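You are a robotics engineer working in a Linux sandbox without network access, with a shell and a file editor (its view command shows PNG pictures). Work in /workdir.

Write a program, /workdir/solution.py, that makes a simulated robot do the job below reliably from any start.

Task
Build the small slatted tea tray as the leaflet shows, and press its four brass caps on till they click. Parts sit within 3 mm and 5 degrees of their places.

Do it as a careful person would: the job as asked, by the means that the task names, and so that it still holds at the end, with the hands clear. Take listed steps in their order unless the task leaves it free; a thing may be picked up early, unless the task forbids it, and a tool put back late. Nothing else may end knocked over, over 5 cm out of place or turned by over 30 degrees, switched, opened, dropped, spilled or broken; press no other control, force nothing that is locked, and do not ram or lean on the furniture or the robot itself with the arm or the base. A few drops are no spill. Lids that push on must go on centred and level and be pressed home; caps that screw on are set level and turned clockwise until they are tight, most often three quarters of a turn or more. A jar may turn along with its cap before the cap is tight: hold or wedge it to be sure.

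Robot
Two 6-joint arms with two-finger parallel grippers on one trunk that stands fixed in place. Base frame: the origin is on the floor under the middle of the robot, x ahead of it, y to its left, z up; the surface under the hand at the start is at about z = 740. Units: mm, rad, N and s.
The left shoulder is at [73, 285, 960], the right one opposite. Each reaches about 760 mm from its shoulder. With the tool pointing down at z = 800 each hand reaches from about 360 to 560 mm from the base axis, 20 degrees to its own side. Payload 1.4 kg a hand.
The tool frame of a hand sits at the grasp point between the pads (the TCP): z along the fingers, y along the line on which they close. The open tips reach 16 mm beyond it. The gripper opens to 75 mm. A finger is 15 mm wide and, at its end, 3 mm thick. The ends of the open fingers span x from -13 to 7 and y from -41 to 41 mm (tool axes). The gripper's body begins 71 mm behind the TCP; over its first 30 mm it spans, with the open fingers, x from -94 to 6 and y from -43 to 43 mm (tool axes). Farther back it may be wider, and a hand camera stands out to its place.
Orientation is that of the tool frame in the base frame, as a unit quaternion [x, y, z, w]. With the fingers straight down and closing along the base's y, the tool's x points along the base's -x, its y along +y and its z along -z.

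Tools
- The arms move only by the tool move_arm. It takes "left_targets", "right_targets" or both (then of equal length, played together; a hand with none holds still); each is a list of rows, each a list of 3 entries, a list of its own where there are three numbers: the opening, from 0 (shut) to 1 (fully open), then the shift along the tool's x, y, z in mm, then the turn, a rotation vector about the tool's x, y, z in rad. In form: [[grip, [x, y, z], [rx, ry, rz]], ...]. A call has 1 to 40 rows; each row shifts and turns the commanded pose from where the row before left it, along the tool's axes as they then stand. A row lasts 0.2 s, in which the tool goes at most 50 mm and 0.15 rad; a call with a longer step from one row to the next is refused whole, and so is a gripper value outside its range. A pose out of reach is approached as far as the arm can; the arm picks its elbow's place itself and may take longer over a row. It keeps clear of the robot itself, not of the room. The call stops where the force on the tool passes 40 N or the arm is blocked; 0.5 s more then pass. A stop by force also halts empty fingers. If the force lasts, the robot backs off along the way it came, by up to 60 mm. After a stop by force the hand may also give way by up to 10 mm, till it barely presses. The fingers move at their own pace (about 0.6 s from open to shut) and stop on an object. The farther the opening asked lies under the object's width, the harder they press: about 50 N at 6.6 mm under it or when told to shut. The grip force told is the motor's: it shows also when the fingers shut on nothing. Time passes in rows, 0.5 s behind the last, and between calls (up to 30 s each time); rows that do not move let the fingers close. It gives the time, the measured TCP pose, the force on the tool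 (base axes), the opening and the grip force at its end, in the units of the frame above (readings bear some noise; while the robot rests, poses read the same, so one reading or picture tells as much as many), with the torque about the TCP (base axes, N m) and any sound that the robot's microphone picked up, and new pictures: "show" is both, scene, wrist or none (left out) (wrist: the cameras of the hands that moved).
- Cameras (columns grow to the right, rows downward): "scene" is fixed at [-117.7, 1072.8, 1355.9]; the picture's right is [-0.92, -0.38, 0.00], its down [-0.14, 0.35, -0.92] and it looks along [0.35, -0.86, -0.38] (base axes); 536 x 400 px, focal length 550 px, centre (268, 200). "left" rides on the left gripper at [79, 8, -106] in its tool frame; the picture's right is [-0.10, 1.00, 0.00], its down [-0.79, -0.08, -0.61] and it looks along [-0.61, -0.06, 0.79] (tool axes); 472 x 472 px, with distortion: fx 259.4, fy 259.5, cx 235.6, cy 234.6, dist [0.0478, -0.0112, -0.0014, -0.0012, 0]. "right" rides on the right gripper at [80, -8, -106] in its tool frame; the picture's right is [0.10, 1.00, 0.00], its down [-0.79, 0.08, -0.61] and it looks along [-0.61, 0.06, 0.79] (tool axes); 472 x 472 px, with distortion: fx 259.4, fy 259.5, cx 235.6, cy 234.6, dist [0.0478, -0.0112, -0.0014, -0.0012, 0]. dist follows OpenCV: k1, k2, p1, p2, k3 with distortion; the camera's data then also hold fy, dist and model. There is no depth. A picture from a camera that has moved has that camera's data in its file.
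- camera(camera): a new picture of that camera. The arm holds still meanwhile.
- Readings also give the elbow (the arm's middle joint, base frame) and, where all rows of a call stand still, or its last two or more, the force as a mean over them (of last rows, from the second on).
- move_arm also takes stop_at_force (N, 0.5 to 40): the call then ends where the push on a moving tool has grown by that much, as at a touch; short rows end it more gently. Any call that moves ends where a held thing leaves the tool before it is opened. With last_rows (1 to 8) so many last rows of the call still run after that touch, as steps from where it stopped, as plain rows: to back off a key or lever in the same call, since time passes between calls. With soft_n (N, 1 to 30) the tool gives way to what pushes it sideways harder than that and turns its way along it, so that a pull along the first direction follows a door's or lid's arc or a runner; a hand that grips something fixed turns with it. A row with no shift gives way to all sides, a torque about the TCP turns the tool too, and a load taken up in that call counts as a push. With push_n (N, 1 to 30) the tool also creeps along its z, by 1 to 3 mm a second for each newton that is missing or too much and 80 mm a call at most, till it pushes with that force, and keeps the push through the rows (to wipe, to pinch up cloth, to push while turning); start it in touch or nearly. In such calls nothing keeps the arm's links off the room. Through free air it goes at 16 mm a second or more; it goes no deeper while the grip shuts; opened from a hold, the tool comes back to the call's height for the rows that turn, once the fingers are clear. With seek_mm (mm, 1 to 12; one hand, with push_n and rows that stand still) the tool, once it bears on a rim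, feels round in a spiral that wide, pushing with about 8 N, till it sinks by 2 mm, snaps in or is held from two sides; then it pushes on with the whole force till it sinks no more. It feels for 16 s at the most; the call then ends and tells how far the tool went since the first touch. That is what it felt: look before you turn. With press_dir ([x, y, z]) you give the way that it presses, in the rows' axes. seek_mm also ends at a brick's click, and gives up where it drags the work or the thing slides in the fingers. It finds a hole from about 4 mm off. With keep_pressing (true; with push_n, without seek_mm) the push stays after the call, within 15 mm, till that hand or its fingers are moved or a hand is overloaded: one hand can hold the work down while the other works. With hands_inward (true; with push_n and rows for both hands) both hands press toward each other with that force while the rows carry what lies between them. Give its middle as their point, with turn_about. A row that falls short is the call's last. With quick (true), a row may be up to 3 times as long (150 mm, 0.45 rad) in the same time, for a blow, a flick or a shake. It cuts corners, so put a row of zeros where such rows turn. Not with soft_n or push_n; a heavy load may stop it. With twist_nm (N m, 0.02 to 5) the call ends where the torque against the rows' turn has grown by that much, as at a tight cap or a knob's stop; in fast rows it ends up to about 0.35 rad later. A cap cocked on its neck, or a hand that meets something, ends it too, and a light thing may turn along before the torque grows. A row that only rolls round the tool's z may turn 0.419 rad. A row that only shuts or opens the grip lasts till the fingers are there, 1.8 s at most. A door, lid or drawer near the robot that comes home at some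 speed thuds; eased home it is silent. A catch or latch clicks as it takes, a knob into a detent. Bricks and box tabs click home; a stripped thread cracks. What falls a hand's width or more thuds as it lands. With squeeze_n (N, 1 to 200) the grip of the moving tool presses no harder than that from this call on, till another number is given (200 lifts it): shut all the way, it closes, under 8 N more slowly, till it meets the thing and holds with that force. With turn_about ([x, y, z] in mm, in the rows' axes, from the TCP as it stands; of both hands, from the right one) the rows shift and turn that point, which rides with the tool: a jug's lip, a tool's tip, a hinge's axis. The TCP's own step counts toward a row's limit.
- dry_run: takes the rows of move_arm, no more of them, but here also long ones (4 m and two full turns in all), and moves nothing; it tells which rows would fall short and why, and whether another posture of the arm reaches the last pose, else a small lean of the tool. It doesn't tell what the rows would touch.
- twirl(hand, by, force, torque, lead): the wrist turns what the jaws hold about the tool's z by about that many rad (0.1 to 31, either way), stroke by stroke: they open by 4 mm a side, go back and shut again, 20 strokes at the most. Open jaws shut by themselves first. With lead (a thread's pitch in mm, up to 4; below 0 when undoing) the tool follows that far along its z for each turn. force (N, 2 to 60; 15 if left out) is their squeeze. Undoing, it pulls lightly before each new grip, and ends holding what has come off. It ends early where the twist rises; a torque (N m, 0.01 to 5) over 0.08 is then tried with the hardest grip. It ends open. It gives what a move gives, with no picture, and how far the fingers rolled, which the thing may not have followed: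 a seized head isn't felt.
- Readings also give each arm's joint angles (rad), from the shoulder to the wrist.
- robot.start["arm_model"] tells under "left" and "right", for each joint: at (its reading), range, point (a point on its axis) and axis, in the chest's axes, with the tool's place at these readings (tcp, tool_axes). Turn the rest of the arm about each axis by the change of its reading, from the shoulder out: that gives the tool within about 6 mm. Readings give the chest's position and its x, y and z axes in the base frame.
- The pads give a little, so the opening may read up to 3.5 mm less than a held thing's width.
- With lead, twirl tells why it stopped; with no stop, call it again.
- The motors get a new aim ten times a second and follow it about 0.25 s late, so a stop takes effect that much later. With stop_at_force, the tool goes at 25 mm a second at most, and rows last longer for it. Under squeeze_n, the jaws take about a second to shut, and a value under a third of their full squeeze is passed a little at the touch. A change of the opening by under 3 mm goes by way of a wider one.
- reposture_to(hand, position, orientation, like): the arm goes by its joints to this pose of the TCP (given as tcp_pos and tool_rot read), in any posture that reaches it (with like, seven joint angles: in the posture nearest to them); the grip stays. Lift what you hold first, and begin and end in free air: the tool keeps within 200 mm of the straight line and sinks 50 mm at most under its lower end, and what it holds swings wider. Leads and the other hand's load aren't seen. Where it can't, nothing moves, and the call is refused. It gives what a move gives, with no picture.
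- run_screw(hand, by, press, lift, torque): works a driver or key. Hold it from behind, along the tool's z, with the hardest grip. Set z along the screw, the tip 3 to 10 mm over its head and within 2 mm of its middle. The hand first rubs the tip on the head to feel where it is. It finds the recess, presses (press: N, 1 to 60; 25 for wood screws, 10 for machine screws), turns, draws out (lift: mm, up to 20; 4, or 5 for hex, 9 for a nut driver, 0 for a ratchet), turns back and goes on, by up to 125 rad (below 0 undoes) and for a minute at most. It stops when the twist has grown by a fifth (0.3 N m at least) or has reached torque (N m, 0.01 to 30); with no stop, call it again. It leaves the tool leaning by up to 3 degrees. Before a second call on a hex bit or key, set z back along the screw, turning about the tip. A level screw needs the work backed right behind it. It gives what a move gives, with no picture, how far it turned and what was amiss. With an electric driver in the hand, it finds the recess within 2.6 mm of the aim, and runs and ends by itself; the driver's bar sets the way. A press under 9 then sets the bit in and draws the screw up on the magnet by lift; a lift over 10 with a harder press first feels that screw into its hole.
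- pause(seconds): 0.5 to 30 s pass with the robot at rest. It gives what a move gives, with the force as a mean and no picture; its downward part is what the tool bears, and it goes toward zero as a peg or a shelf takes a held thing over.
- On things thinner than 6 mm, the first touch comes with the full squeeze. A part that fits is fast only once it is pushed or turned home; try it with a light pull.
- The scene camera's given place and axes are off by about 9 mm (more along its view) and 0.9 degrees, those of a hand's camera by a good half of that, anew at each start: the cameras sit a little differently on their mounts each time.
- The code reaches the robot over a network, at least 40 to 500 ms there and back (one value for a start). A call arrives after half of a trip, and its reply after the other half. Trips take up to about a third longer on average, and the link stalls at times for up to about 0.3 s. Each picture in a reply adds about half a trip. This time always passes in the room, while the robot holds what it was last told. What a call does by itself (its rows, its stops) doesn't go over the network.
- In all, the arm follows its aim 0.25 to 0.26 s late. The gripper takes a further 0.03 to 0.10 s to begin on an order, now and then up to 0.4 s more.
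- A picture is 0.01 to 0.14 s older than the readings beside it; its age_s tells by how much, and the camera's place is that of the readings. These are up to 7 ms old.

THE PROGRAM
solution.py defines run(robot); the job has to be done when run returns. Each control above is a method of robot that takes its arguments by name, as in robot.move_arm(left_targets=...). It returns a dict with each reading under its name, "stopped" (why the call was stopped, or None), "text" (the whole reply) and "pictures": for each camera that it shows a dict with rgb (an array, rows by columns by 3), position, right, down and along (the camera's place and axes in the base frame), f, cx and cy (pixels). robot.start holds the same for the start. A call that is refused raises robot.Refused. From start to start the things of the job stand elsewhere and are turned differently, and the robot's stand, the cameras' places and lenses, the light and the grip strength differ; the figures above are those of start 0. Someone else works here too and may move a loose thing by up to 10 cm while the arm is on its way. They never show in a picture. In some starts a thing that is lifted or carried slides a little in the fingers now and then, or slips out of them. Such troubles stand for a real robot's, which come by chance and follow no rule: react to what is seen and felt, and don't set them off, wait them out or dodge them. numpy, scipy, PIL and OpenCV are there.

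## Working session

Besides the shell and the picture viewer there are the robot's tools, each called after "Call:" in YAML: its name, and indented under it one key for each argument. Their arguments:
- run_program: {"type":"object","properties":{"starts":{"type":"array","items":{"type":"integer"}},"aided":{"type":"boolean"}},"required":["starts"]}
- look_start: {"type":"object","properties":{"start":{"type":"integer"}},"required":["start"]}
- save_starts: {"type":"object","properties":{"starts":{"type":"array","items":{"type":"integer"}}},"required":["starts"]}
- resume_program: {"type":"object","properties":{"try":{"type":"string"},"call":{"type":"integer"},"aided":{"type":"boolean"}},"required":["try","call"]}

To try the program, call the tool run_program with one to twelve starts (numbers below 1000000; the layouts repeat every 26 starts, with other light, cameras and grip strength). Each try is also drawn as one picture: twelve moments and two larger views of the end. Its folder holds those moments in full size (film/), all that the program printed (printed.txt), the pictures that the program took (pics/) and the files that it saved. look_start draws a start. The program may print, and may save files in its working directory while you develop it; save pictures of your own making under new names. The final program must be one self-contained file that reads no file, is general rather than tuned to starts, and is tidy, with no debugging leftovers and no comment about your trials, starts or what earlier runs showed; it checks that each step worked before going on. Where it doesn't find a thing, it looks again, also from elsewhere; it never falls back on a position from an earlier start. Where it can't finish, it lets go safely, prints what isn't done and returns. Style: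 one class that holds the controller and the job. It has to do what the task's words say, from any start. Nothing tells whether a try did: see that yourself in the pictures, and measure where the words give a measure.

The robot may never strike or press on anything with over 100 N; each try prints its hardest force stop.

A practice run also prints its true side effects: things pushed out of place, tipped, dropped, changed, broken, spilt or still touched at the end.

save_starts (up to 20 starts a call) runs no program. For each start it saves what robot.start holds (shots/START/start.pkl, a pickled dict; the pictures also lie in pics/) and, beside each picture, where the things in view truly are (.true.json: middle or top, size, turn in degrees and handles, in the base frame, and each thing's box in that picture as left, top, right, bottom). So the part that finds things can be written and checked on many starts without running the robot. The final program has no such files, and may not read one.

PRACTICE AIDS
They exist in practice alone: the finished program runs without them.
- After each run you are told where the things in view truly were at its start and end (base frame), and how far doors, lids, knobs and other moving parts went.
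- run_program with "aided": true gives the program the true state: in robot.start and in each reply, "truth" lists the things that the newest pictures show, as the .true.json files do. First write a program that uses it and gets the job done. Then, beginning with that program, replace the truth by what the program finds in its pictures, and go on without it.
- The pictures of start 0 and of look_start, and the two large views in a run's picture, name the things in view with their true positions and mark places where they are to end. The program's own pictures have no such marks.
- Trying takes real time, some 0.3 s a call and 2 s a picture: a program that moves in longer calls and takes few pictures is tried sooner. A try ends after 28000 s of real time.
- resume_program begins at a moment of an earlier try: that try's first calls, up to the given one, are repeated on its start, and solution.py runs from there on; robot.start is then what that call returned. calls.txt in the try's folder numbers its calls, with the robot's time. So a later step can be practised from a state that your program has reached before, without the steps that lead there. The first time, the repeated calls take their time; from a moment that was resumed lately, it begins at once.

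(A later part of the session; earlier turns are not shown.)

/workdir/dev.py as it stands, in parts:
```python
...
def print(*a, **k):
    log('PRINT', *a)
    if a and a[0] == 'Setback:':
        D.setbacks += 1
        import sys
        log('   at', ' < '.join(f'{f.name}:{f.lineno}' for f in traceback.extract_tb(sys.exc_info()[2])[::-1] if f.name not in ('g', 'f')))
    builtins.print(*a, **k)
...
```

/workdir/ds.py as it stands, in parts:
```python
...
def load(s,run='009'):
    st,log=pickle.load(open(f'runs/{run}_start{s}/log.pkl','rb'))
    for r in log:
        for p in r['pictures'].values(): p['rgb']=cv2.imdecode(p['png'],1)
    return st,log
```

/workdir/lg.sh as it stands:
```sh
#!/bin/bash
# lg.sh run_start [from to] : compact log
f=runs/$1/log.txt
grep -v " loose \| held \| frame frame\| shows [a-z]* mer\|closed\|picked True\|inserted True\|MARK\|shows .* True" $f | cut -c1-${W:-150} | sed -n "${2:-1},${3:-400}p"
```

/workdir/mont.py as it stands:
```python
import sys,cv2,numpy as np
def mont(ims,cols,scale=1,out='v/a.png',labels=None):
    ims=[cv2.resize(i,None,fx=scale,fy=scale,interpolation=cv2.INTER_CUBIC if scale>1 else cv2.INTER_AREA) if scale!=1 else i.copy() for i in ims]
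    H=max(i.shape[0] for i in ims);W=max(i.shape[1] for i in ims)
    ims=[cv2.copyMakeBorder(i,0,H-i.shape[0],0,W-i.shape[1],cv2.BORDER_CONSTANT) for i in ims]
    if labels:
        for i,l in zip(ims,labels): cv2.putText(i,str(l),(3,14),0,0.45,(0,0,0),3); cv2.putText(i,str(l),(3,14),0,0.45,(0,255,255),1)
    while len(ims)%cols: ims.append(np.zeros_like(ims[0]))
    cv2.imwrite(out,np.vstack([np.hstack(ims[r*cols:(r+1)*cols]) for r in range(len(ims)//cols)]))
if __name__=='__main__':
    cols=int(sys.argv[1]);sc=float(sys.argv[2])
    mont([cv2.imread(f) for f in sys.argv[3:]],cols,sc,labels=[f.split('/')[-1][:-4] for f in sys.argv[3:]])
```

```bash
cd /workdir; W=170 ./lg.sh 026_start4; echo; W=170 ./lg.sh 026_start7
```

```text
[50 182s] STOCK pan[673, -375, 744]:0.90 slat[324, 247, 740]:1.07 slat[540, 220, 747]:1.07 slat[454, 220, 746]:1.04 rail[387, -244, 747]:1.02 slat[497, 220, 747]:1.00 sla
[50 182s] frame [558.9 -52.3 740.3] 165.4
[54 222s] IDENTIFY cap [385.5 -57.5 740.6] 0.0 | err [ 0.5 -1.5  0.6]
[54 222s] GRASP cap left cost 3.5 direct False at [385.5 -57.5 740.6] tool [ 0.   0.  19.1] lean 0.0 side 0.0
[63 251s] PUT DOWN cap
[69 264s] DRAG to [437.3 -29.2 740.3] 157.0
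[69 264s] GRASP frame left cost 0.0 direct None at [558.9 -52.3 740.3] tool [107.   -1.9  45. ] lean -12.0 side 0.0
[82 296s] GRASP pan right cost 2.2 direct True at [ 673.2 -375.4  744.2] tool [-5.3  0.  22.5] lean -36.0 side 0.0
[94 326s] INSERT pan [0.  0.  7.5] q [0.77, 0.71, 1.59, 0.55, -0.59, -1.11]
[95 331s] PRINT Setback: the frame is not where it was
[95 331s]    at observe_frame:1431 < insert:1697 < fetch:1820 < fill_seats:1841 < build:1855
[96 333s] PUT DOWN pan
[103 350s] LOOK ROUND
[121 411s] TEXT stops so far: 1, the hardest at 40 N
[121 411s] STOP move_arm stopped in row 8 (left hand): the force on the tool passed its limit at 40 N (the readings are from after the stop); the commanded pose is now th
[121 414s] REGAIN
[122 414s] TEXT left hand out of reach, approached as far as the arm can: row 1 (row 1: the arm can't take that pose from this posture; short by 12.0 mm and 0.0 rad)
[123 415s] STOP reposture_to stopped (left hand): the force on the tool passed its limit at 40 N (the readings are from after the stop); the commanded pose is now the mea
[123 415s] call reposture_to time_s: 416.1 | left_tcp_pos: [588.7, 372.0, 967.2] | left_tool_rot: [-0.055, 0.974, 0.022, 0.219] | left_
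[123 415s] PRINT Setback: the left arm stopped: stopped in row 8 (left hand): the force on the tool passed its limit at 40 N (the readings are from after the stop); the c
[123 415s]    at play:1139 < travel:1203 < survey:1286 < look_round:1313 < build:1853
[124 418s] LOOK ROUND
[143 488s] STOCK pan[675, -374, 741]:0.92 slat[321, 247, 740]:1.07 slat[540, 220, 747]:1.07 slat[453, 221, 747]:1.07 slat[583, 220, 747]:1.00 rail[484, -277, 748]:0.96 sl
[143 488s] frame [443.3 -29.8 739.4] 156.5
[143 488s] GRASP pan right cost 4.1 direct True at [ 674.6 -373.8  740.6] tool [-5.3  0.  22.5] lean -36.0 side 0.0
[152 518s] INSERT pan [0.  0.  7.5] q [0.77, 0.71, 1.59, 0.55, -0.59, -1.11]
[161 545s]   enter pan #0 shift [-1.5 -1. ] depth 12.7 F [ 2. -0.  2.]
[162 548s]   release at [ 1.1 -0.1  0.9] [  1.4  42.1 174.6]
[164 551s] GRASP bearer left cost 0.7 direct True at [625.8 219.7 747.6] tool [ 0.   1.4 18.8] lean 0.0 side -8.0
[171 573s] PRINT Setback: the bearer is not where it was
[171 573s]    at observe_loose:1425 < grasp:1582 < pick:1600 < fetch:1816 < fill_seats:1841 < build:1855
[172 575s] LOOK ROUND
[191 648s] STOCK slat[324, 247, 741]:1.07 slat[454, 221, 747]:1.06 slat[540, 221, 748]:1.00 slat[409, 220, 747]:0.96 slat[497, 220, 748]:0.96 rail[485, -277, 749]:0.96 sl
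[191 648s] frame [443.7 -29.7 739.3] 156.5
[191 648s] GRASP bearer left cost 0.8 direct True at [618.8 248.8 742.8] tool [ 0.   1.4 18.8] lean 0.0 side -8.0
[205 692s]    at grasp:1592 < pick:1600 < fetch:1816 < fill_seats:1841 < build:1855
[206 694s] LOOK ROUND
[225 765s] STOCK slat[324, 247, 741]:1.07 slat[540, 220, 747]:1.05 slat[454, 221, 747]:1.05 slat[584, 220, 747]:1.01 slat[497, 220, 747]:0.98 rail[485, -277, 749]:0.95 sl
[225 765s] frame [443.4 -30.1 739.5] 156.5
[225 765s] GRASP bearer left cost 1.1 direct True at [614.6 248.7 742. ] tool [22.9  1.5 19.5] lean -12.0 side 8.0
[235 808s]   picked False tips 11.5
[235 808s] PUT DOWN bearer
[241 824s] PRINT Setback: the bearer is not where it was
[241 824s]    at observe_loose:1425 < put_down:1632 < fetch:1822 < fill_seats:1841 < build:1855
[243 830s] PRINT Not done. Still to be set in: bearer, bearer, slat, slat, slat, slat, slat, slat, rail, rail, cap, cap, cap, cap
[243 830s] MEM 672 cpu 127
[243 830s] PRINT filled p-------------- 830.2 243 {'pan': 1}

[50 190s] STOCK pan[507, -326, 742]:0.94 slat[269, 346, 748]:1.07 slat[428, 271, 747]:1.07 slat[301, 271, 746]:1.07 rail[235, 0, 738]:1.06 rail[265, -220, 747]:1.05 slat[
[50 190s] frame [424.8   9.2 739.9] 85.7
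[50 190s] GRASP pan right cost 0.0 direct True at [ 507.5 -326.4  742.2] tool [-0.9  0.  22.7] lean -6.0 side 0.0
[61 238s] INSERT pan [0.  0.  7.5] q [0.74, 0.98, 1.04, 1.02, 0.11, 0.8]
[69 261s]   enter pan #0 shift [-2.4 -1.1] depth 15.0 F [-2. -1.  0.]
[70 263s]   release at [-2.7 -1.7 -0.5] [-0.1 -0.   0.1]
[72 267s] GRASP bearer left cost 0.2 direct True at [496.7 241.6 747.7] tool [ 1.9 -0.  20. ] lean -12.0 side 0.0
[81 291s] INSERT bearer [60.  0. 23.] q [-0.55, 0.75, 1.46, 0.74, 0.09, 0.47]
[88 313s]   enter bearer #0 shift [ 0.6 -1.3] depth 14.7 F [-4.  1.  1.]
[89 315s]   release at [-0.5 -1.   1.7] [0.3 0.3 0. ]
[91 319s] GRASP bearer left cost 1.1 direct True at [635.4 280.4 740. ] tool [24.7 -0.  20.1] lean -24.0 side 0.0
[99 336s] INSERT bearer [-60.   0.  23.] q [-0.84, 0.79, 1.43, 0.6, 0.27, 0.72]
[105 360s]   enter bearer #0 shift [ 0.  -0.9] depth 15.0 F [-1.  1.  2.]
[106 362s]   release at [-1.2 -0.3  0.4] [ 0.   0.3 -0.1]
[108 365s] GRASP slat left cost 0.2 direct True at [269.3 346.1 747.8] tool [-26.9   0.   22. ] lean -12.0 side 0.0
[117 385s] INSERT slat [  0.  -52.5  32. ] q [-0.59, 1.04, 0.94, 1.05, -0.2, -1.03]
[125 410s]   enter slat #0 shift [0.8 4.3] depth 2.0 F [-2. -0.  5.]
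[130 422s]   enter slat #1 shift [-1.3  0.2] depth 13.4 F [-2.  1.  3.]
[131 423s]   release at [ 1.1 -0.4  1.7] [167.  -34.8 -57.5]
[133 426s] GRASP slat left cost 0.0 direct True at [428.2 271.4 747.1] tool [-25.    0.   21.3] lean 0.0 side 0.0
[142 449s] INSERT slat [ 0.  52.5 32. ] q [-0.77, 0.76, 1.47, 0.89, -0.02, -0.89]
[150 473s]   enter slat #0 shift [-1.2  0.9] depth 13.0 F [-3.  2.  2.]
[151 474s]   release at [ 0.8 -1.9  2.3] [ 20.3  10.6 178.4]
[153 478s] GRASP slat left cost 0.0 direct True at [301.2 271.4 746. ] tool [-25.9   0.   21.7] lean -6.0 side 0.0
[162 500s] INSERT slat [  0.  -31.5  32. ] q [-0.63, 0.99, 1.04, 1.04, -0.11, -1.01]
[168 520s]   enter slat #0 shift [-1.2 -1.1] depth 13.7 F [-5.  2.  2.]
[169 521s]   release at [1.2 0.4 1.6] [ 20.6   3.6 178.6]
[171 524s] GRASP slat left cost 0.0 direct True at [385.2 271.5 747.5] tool [-25.    0.   21.3] lean 0.0 side 0.0
[178 542s] INSERT slat [ 0.  31.5 32. ] q [-0.74, 0.81, 1.38, 0.92, -0.01, -0.91]
[186 567s]   enter slat #0 shift [-1.  -0.6] depth 13.3 F [-4.  2.  2.]
[187 568s]   release at [ 1.2 -0.2  1.4] [ 28.3  13.2 177.2]
[189 571s] GRASP slat left cost 0.0 direct True at [345.8 272.3 744.8] tool [-25.    0.   21.3] lean 0.0 side 0.0
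[196 589s] INSERT slat [  0.  -10.5  32. ] q [-0.69, 0.99, 1.06, 1.09, -0.02, -0.96]
[202 610s]   enter slat #0 shift [-0.7 -0.3] depth 14.2 F [ 1. -2.  1.]
[203 611s]   release at [ 0.6 -0.1  1.2] [  8.5   5.8 179.4]
[205 614s] GRASP slat left cost 25.8 direct True at [166.2 301.5 739.1] tool [ 25.  -12.3  22. ] lean 0.0 side -48.0
[206 614s] TEXT left hand out of reach, approached as far as the arm can: row 17 (row 17: the arm would meet the robot's body; short by 16.0 mm and 0.0 rad)
[207 619s] TEXT left hand out of reach, approached as far as the arm can: row 1 (row 1: the arm would meet the robot's body; short by 4.0 mm and 0.035 rad)
[208 620s] TEXT left hand out of reach, approached as far as the arm can: row 5 (row 5: the arm would meet the robot's body; short by 8.0 mm and 0.017 rad)
[209 622s] TEXT left hand out of reach, approached as far as the arm can: row 7 (row 7: the arm would meet the robot's body; short by 6.0 mm and 0.0 rad)
[210 625s] TEXT left hand out of reach, approached as far as the arm can: row 3 (row 3: joint 4 at its end (1 is at the shoulder); short by 5.0 mm and 0.017 rad)
[212 628s] TEXT left hand out of reach, approached as far as the arm can: row 1 (row 1: joint 4 at its end (1 is at the shoulder); short by 12.0 mm and 0.052 rad)
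[213 629s] TEXT left hand out of reach, approached as far as the arm can: row 1 (row 1: joint 4 at its end (1 is at the shoulder); short by 11.0 mm and 0.035 rad)
[214 630s] TEXT left hand out of reach, approached as far as the arm can: row 1 (row 1: joint 4 at its end (1 is at the shoulder); short by 9.0 mm and 0.035 rad)
[215 631s] TEXT left hand out of reach, approached as far as the arm can: row 1 (row 1: joint 4 at its end (1 is at the shoulder); short by 11.0 mm and 0.052 rad)
[218 636s]    at grasp:1592 < pick:1600 < fetch:1816 < fill_seats:1841 < build:1855
[219 636s] TEXT left hand out of reach, approached as far as the arm can: row 2 (row 2: joint 4 at its end (1 is at the shoulder); short by 5.0 mm and 0.0 rad)
[219 638s] LOOK ROUND
[220 638s] TEXT left hand out of reach, approached as far as the arm can: row 1 (row 1: joint 4 at its end (1 is at the shoulder); short by 9.0 mm and 0.0 rad)
[221 639s] TEXT left hand out of reach, approached as far as the arm can: row 1 (row 1: joint 4 at its end (1 is at the shoulder); short by 20.0 mm and 0.035 rad)
[222 640s] TEXT left hand out of reach, approached as far as the arm can: row 1 (row 1: joint 4 at its end (1 is at the shoulder); short by 9.0 mm and 0.052 rad)
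[223 642s] TEXT left hand out of reach, approached as far as the arm can: row 1 (row 1: joint 4 at its end (1 is at the shoulder); short by 7.0 mm and 0.017 rad)
[224 643s] TEXT left hand out of reach, approached as far as the arm can: row 1 (row 1: joint 4 at its end (1 is at the shoulder); short by 12.0 mm and 0.017 rad)
[225 644s] TEXT left hand out of reach, approached as far as the arm can: row 6 (row 6: joint 4 at its end (1 is at the shoulder); short by 22.0 mm and 0.017 rad)
[226 646s] TEXT left hand out of reach, approached as far as the arm can: row 1 (row 1: joint 4 at its end (1 is at the shoulder); short by 10.0 mm and 0.017 rad)
[227 648s] TEXT left hand out of reach, approached as far as the arm can: row 1 (row 1: joint 4 at its end (1 is at the shoulder); short by 35.0 mm and 0.035 rad)
[228 649s] TEXT left hand out of reach, approached as far as the arm can: row 1 (row 1: joint 4 at its end (1 is at the shoulder); short by 19.0 mm and 0.035 rad)
[229 650s] TEXT left hand out of reach, approached as far as the arm can: row 1 (row 1: joint 4 at its end (1 is at the shoulder); short by 23.0 mm and 0.035 rad)
[238 681s] STOCK slat[160, 302, 740]:1.07 rail[265, -220, 747]:1.06 rail[236, 2, 738]:1.04 cap[313, -259, 745]:0.95 cap[294, -338, 746]:0.94 cap[260, -113, 741]:0.79 cap[
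[238 681s] frame [427.1  10.8 739.4] 85.0
[238 681s] PRINT Setback: no hand can take a slat to its seat
[238 681s]    at plan:1532 < fetch:1812 < fill_seats:1841 < build:1855
[239 693s] LOOK ROUND
[250 731s] TEXT left hand out of reach, approached as far as the arm can: row 1 (row 1: joint 4 at its end (1 is at the shoulder); short by 8.0 mm and 0.035 rad)
[251 732s] TEXT left hand out of reach, approached as far as the arm can: row 5 (row 5: joint 4 at its end (1 is at the shoulder); short by 9.0 mm and 0.052 rad)
[252 734s] TEXT left hand out of reach, approached as far as the arm can: row 1 (row 1: joint 4 at its end (1 is at the shoulder); short by 7.0 mm and 0.035 rad)
[253 735s] TEXT left hand out of reach, approached as far as the arm can: row 1 (row 1: joint 4 at its end (1 is at the shoulder); short by 8.0 mm and 0.017 rad)
[254 736s] TEXT left hand out of reach, approached as far as the arm can: row 1 (row 1: joint 4 at its end (1 is at the shoulder); short by 18.0 mm and 0.035 rad)
[255 737s] TEXT left hand out of reach, approached as far as the arm can: row 4 (row 4: joint 4 at its end (1 is at the shoulder); short by 22.0 mm and 0.052 rad)
[256 739s] TEXT left hand out of reach, approached as far as the arm can: row 10 (row 10: joint 4 at its end (1 is at the shoulder); short by 8.0 mm and 0.017 rad)
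[257 742s] TEXT left hand out of reach, approached as far as the arm can: row 1 (row 1: joint 4 at its end (1 is at the shoulder); short by 6.0 mm and 0.0 rad)
[258 744s] TEXT left hand out of reach, approached as far as the arm can: row 1 (row 1: joint 4 at its end (1 is at the shoulder); short by 22.0 mm and 0.052 rad)
[258 745s] STOCK rail[230, -1, 739]:1.07 slat[160, 301, 741]:1.07 rail[265, -220, 747]:1.06 cap[313, -259, 745]:0.94 cap[294, -339, 745]:0.89 cap[199, -118, 736]:0.80 cap
[258 745s] frame [426.6  10.8 739.8] 84.9
[258 745s] PRINT Setback: no hand can take a slat to its seat
[258 745s]    at plan:1532 < fetch:1812 < fill_seats:1841 < build:1855
[259 745s] TEXT left hand out of reach, approached as far as the arm can: row 1 (row 1: joint 4 at its end (1 is at the shoulder); short by 14.0 mm and 0.0 rad)
[259 755s] LOOK ROUND
[260 755s] TEXT left hand out of reach, approached as far as the arm can: row 5 (row 5: joint 4 at its end (1 is at the shoulder); short by 20.0 mm and 0.035 rad)
[261 757s] TEXT left hand out of reach, approached as far as the arm can: row 7 (row 7: joint 6 at its end (1 is at the shoulder); short by 19.0 mm and 0.105 rad)
[262 760s] TEXT left hand out of reach, approached as far as the arm can: row 1 (row 1: joint 6 at its end (1 is at the shoulder); short by 9.0 mm and 0.052 rad)
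[263 761s] TEXT left hand out of reach, approached as far as the arm can: row 6 (row 6: joint 4 at its end (1 is at the shoulder); short by 23.0 mm and 0.017 rad)
[265 764s] TEXT left hand out of reach, approached as far as the arm can: row 3 (row 3: joint 4 at its end (1 is at the shoulder); short by 35.0 mm and 0.087 rad)
[266 766s] TEXT left hand out of reach, approached as far as the arm can: row 1 (row 1: joint 4 at its end (1 is at the shoulder); short by 10.0 mm and 0.0 rad)
[268 769s] TEXT left hand out of reach, approached as far as the arm can: row 1 (row 1: joint 4 at its end (1 is at the shoulder); short by 21.0 mm and 0.035 rad)
[278 801s] STOCK rail[231, 0, 739]:1.07 rail[265, -220, 747]:1.06 slat[157, 298, 737]:1.05 cap[312, -258, 746]:0.95 cap[293, -338, 746]:0.89 cap[199, -120, 740]:0.81 cap[
[278 801s] frame [423.2  10.8 737.1] 85.0
[278 801s] PRINT Setback: no hand can take a slat to its seat
[278 801s]    at plan:1532 < fetch:1812 < fill_seats:1841 < build:1855
[279 811s] LOOK ROUND
[290 849s] TEXT left hand out of reach, approached as far as the arm can: row 1 (row 1: joint 4 at its end (1 is at the shoulder); short by 13.0 mm and 0.052 rad)
[291 850s] TEXT left hand out of reach, approached as far as the arm can: row 3 (row 3: joint 4, 6 at its end (1 is at the shoulder); short by 6.0 mm and 0.035 rad)
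[292 852s] TEXT left hand out of reach, approached as far as the arm can: row 1 (row 1: joint 4, 6 at its end (1 is at the shoulder); short by 9.0 mm and 0.052 rad)
[293 853s] TEXT left hand out of reach, approached as far as the arm can: row 1 (row 1: joint 4, 6 at its end (1 is at the shoulder); short by 8.0 mm and 0.017 rad)
[294 854s] TEXT left hand out of reach, approached as far as the arm can: row 1 (row 1: joint 4, 6 at its end (1 is at the shoulder); short by 19.0 mm and 0.035 rad)
[295 856s] TEXT left hand out of reach, approached as far as the arm can: row 3 (row 3: joint 4 at its end (1 is at the shoulder); short by 37.0 mm and 0.087 rad)
[296 857s] TEXT left hand out of reach, approached as far as the arm can: row 3 (row 3: joint 4 at its end (1 is at the shoulder); short by 21.0 mm and 0.052 rad)
[297 859s] TEXT left hand out of reach, approached as far as the arm can: row 1 (row 1: joint 4 at its end (1 is at the shoulder); short by 8.0 mm and 0.0 rad)
[298 861s] STOCK rail[233, -1, 739]:1.07 rail[265, -220, 747]:1.06 cap[294, -339, 745]:0.92 cap[313, -258, 745]:0.90 cap[199, -120, 740]:0.80 cap[260, -113, 741]:0.78 sla
[298 861s] frame [423.8  11.2 738.3] 85.1
[298 861s] PRINT Setback: no hand can take a slat to its seat
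[298 861s]    at plan:1532 < fetch:1812 < fill_seats:1841 < build:1855
[299 861s] TEXT left hand out of reach, approached as far as the arm can: row 1 (row 1: joint 4 at its end (1 is at the shoulder); short by 13.0 mm and 0.0 rad)
[300 869s] TEXT left hand out of reach, approached as far as the arm can: row 4 (row 4: joint 4 at its end (1 is at the shoulder); short by 30.0 mm and 0.052 rad)
[300 871s] PRINT Not done. Still to be set in: slat, rail, rail, cap, cap, cap, cap
[300 871s] MEM 634 cpu 130
[300 871s] PRINT filled pbbsssss------- 871.0 300 {'pan': 1, 'bearer': 2, 'slat': 6}
```

```bash
cd /workdir; sed -n '/^\[82 /,/^\[124 /p' runs/026_start4/log.txt | cut -c1-330; sed -n 115,125p runs/026_start4/calls.txt | cut -c1-250; ls runs/026_start4/film; cat shots/4/*scene*.true.json | python3 -c "
import json,sys
for t in json.load(sys.stdin): print(t)" | cut -c1-200
```

```text
[82 296s]   v50 frame frame mer 0.95 sup 0.93 col 0.94 n 116 moved [-0.6 -0.5  1.9] [ 0.  -0.1  0.1] sd [0.1 0.3 0.3] | err [ 0.3 -3.5  1.8] 
[82 296s] GRASP pan right cost 2.2 direct True at [ 673.2 -375.4  744.2] tool [-5.3  0.  22.5] lean -36.0 side 0.0
[84 307s]   v51 loose pan mer 0.80 sup 0.71 col 0.98 n 82 moved [-2.8  2.5  5.9] [ 0.4 -0.8  0. ] sd [0.3 0.1 0.1] | err [ 2.9 -5.   2.7] 
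[87 313s]   v52 loose pan mer 0.94 sup 0.91 col 0.95 n 75 moved [0.7 0.7 0.1] [-0.9 -0.1  0.1] sd [0.5 0.  0.1] | err [ 3.3 -4.   2.8] 
[93 324s]   closed 11.2 hold [ 1.3 -0.1  1.1] [-0.4  0.3 -0. ]
[94 326s]   v53 held pan mer 0.95 sup 0.92 col 0.95 n 49 moved [ 1.  -0.2  0. ] [-0.1  0.1 -0.1] sd [0.6 0.1 0. ] | err [ 4.6 -3.8  4. ] 
[94 326s]   picked True tips 6.3
[94 326s] INSERT pan [0.  0.  7.5] q [0.77, 0.71, 1.59, 0.55, -0.59, -1.11]
[95 331s]   v54 held pan mer 0.92 sup 0.88 col 0.92 n 49 moved [0. 0. 0.] [ 0.  0. -0.] sd [0.4 0.1 0.1] | err [ 2.7 -2.6 -0.1] 
[95 331s]   v54 frame frame mer 0.67 sup 1.00 col 0.01 n 18 moved [ 2.4 -1.8 -1.4] [ 0.2 -0.3 -0.3] sd [2.5 1.5 1. ] | err [-1.1 -0.8  0.3] BAD
[95 331s] PRINT Setback: the frame is not where it was
[95 331s]    at observe_frame:1431 < insert:1697 < fetch:1820 < fill_seats:1841 < build:1855
[96 333s] PUT DOWN pan
[97 338s]   v55 held pan mer 0.96 sup 0.94 col 0.94 n 49 moved [ 0.1  0.  -0.1] [-0.  0.  0.] sd [0.4 0.1 0. ] | err [ 4.5 -3.3  2.2] 
[102 348s]   v56 loose pan mer 0.92 sup 0.88 col 0.98 n 80 moved [-3.5 -1.8  1.8] [-0.  -0.1  0. ] sd [0.3 0.  0.1] | err [ 2.5 -4.9  4.6] 
[103 350s] LOOK ROUND
[121 411s] TEXT stops so far: 1, the hardest at 40 N
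[121 411s] STOP move_arm stopped in row 8 (left hand): the force on the tool passed its limit at 40 N (the readings are from after the stop); the commanded pose is now the measured one
[121 414s] REGAIN
[122 414s] TEXT left hand out of reach, approached as far as the arm can: row 1 (row 1: the arm can't take that pose from this posture; short by 12.0 mm and 0.0 rad)
[123 415s] STOP reposture_to stopped (left hand): the force on the tool passed its limit at 40 N (the readings are from after the stop); the commanded pose is now the measured one
[123 415s] call reposture_to time_s: 416.1 | left_tcp_pos: [588.7, 372.0, 967.2] | left_tool_rot: [-0.055, 0.974, 0.022, 0.219] | left_
[123 415s] PRINT Setback: the left arm stopped: stopped in row 8 (left hand): the force on the tool passed its limit at 40 N (the readings are from after the stop); the commanded pose is now the measured one
[123 415s]    at play:1139 < travel:1203 < survey:1286 < look_round:1313 < build:1853
[124 418s] LOOK ROUND
115 392.3 s move_arm
116 395.9 s move_arm
117 399.2 s move_arm
118 402.6 s move_arm
119 406.6 s move_arm
120 411.4 s move_arm
121 413.9 s move_arm
122 415.1 s move_arm
123 416.1 s reposture_to
124 418.2 s move_arm
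125 423.9 s move_arm
00_0s.png
01_28s.png
02_57s.png
03_95s.png
04_125s.png
05_209s.png
06_264s.png
07_326s.png
08_411s.png
09_570s.png
10_707s.png
11_830s.pngcat: 'shots/4/*scene*.true.json': No such file or directory
Traceback (most recent call last):
  File "<string>", line 3, in <module>
    for t in json.load(sys.stdin): print(t)
             ~~~~~~~~~^^^^^^^^^^^
json.decoder.JSONDecodeError: Expecting value: line 1 column 1 (char 0)
```

View /workdir/runs/026_start4/film.png

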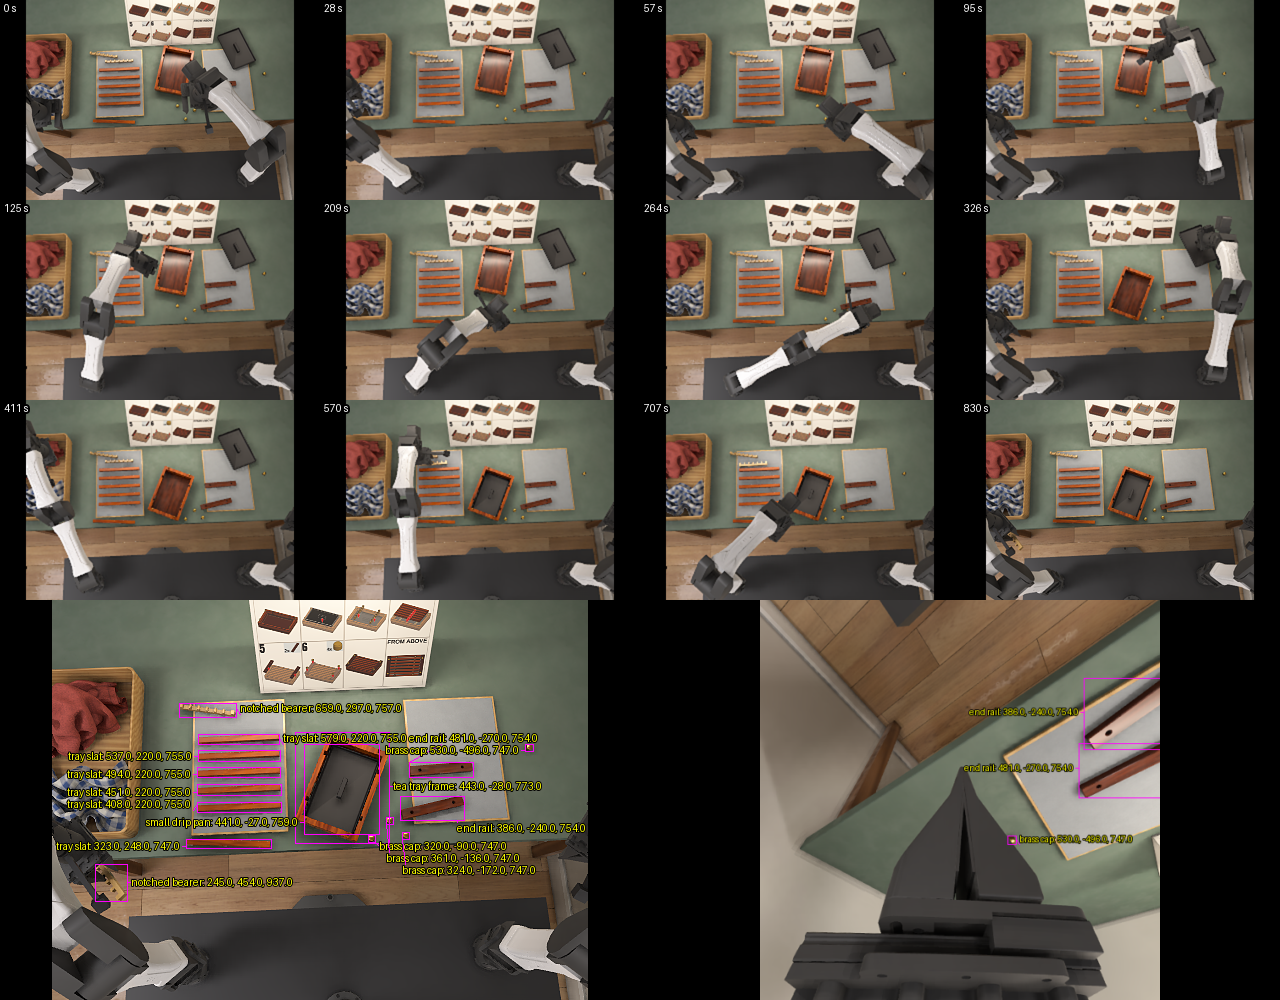

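```bash
cd /workdir; ls shots/4 shots/4/pics; python3 mont.py 2 1.0 runs/026_start4/film/08_411s.png runs/026_start4/film/11_830s.png shots/4/pics/000_scene.png runs/026_start4/film/01_28s.png; python3 -c "
import json,glob
for f in glob.glob('shots/4/pics/*scene*.true.json'):
    d=json.load(open(f))
    for t in (d if isinstance(d,list) else d.get('things',d)): print(str(t)[:220])"
```

```text
shots/4:
pics
start.pkl

shots/4/pics:
000_left.json
000_left.png
000_left.true.json
000_right.json
000_right.png
000_right.true.json
000_scene.json
000_scene.png
000_scene.true.json
{'name': 'tea tray frame', 'centre': [557.0, -50.0, 773.0], 'size': [228.0, 152.0, 66.0], 'yaw': -14.0, 'tilt': 0, 'foot_top_z': [740.0, 806.0], 'box': [257, 90, 337, 192]}
{'name': 'small drip pan', 'centre': [667.0, -369.0, 759.0], 'size': [197.0, 125.0, 23.0], 'yaw': -161.0, 'tilt': 0, 'foot_top_z': [748.0, 771.0], 'box': [382, 55, 460, 139]}
{'name': 'tray slat', 'centre': [323.0, 248.0, 747.0], 'size': [198.0, 14.0, 14.0], 'yaw': -94.0, 'tilt': 90, 'foot_top_z': [740.0, 754.0], 'box': [134, 239, 219, 248]}
{'name': 'tray slat', 'centre': [408.0, 220.0, 755.0], 'size': [198.0, 14.0, 14.0], 'yaw': -90.0, 'tilt': 0, 'foot_top_z': [748.0, 762.0], 'box': [145, 202, 229, 212]}
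{'name': 'tray slat', 'centre': [451.0, 220.0, 755.0], 'size': [198.0, 14.0, 14.0], 'yaw': -90.0, 'tilt': 0, 'foot_top_z': [748.0, 762.0], 'box': [145, 184, 229, 195]}
{'name': 'tray slat', 'centre': [494.0, 220.0, 755.0], 'size': [198.0, 14.0, 14.0], 'yaw': -90.0, 'tilt': 0, 'foot_top_z': [748.0, 762.0], 'box': [145, 167, 228, 177]}
{'name': 'tray slat', 'centre': [537.0, 220.0, 755.0], 'size': [198.0, 14.0, 14.0], 'yaw': -90.0, 'tilt': 0, 'foot_top_z': [748.0, 762.0], 'box': [146, 150, 228, 161]}
{'name': 'tray slat', 'centre': [580.0, 220.0, 755.0], 'size': [198.0, 14.0, 14.0], 'yaw': -90.0, 'tilt': 0, 'foot_top_z': [748.0, 762.0], 'box': [146, 134, 227, 144]}
{'name': 'notched bearer', 'centre': [623.0, 220.0, 757.0], 'size': [139.0, 10.0, 18.0], 'yaw': -90.0, 'tilt': 0, 'foot_top_z': [748.0, 766.0], 'box': [158, 118, 215, 127]}
{'name': 'end rail', 'centre': [481.0, -270.0, 754.0], 'size': [152.0, 24.0, 12.0], 'yaw': 92.0, 'tilt': 0, 'foot_top_z': [748.0, 760.0], 'box': [406, 162, 421, 173]}
{'name': 'notched bearer', 'centre': [659.0, 297.0, 757.0], 'size': [139.0, 10.0, 18.0], 'yaw': 79.0, 'tilt': 0, 'foot_top_z': [748.0, 766.0], 'box': [127, 103, 184, 117]}
{'name': 'end rail', 'centre': [386.0, -240.0, 754.0], 'size': [152.0, 24.0, 12.0], 'yaw': 101.0, 'tilt': 0, 'foot_top_z': [748.0, 760.0]}
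{'name': 'brass cap', 'centre': [320.0, -90.0, 747.0], 'size': [16.0, 16.0, 14.0], 'yaw': -78.0, 'tilt': 0, 'foot_top_z': [740.0, 754.0], 'box': [316, 235, 323, 242]}
{'name': 'brass cap', 'centre': [530.0, -496.0, 747.0], 'size': [16.0, 16.0, 14.0], 'yaw': -104.0, 'tilt': 0, 'foot_top_z': [740.0, 754.0], 'box': [473, 144, 481, 151]}
{'name': 'brass cap', 'centre': [361.0, -136.0, 747.0], 'size': [16.0, 16.0, 14.0], 'yaw': 176.0, 'tilt': 0, 'foot_top_z': [740.0, 754.0], 'box': [334, 217, 341, 224]}
{'name': 'brass cap', 'centre': [385.0, -56.0, 747.0], 'size': [16.0, 16.0, 14.0], 'yaw': 27.0, 'tilt': 0, 'foot_top_z': [740.0, 754.0], 'box': [300, 209, 306, 216]}
```

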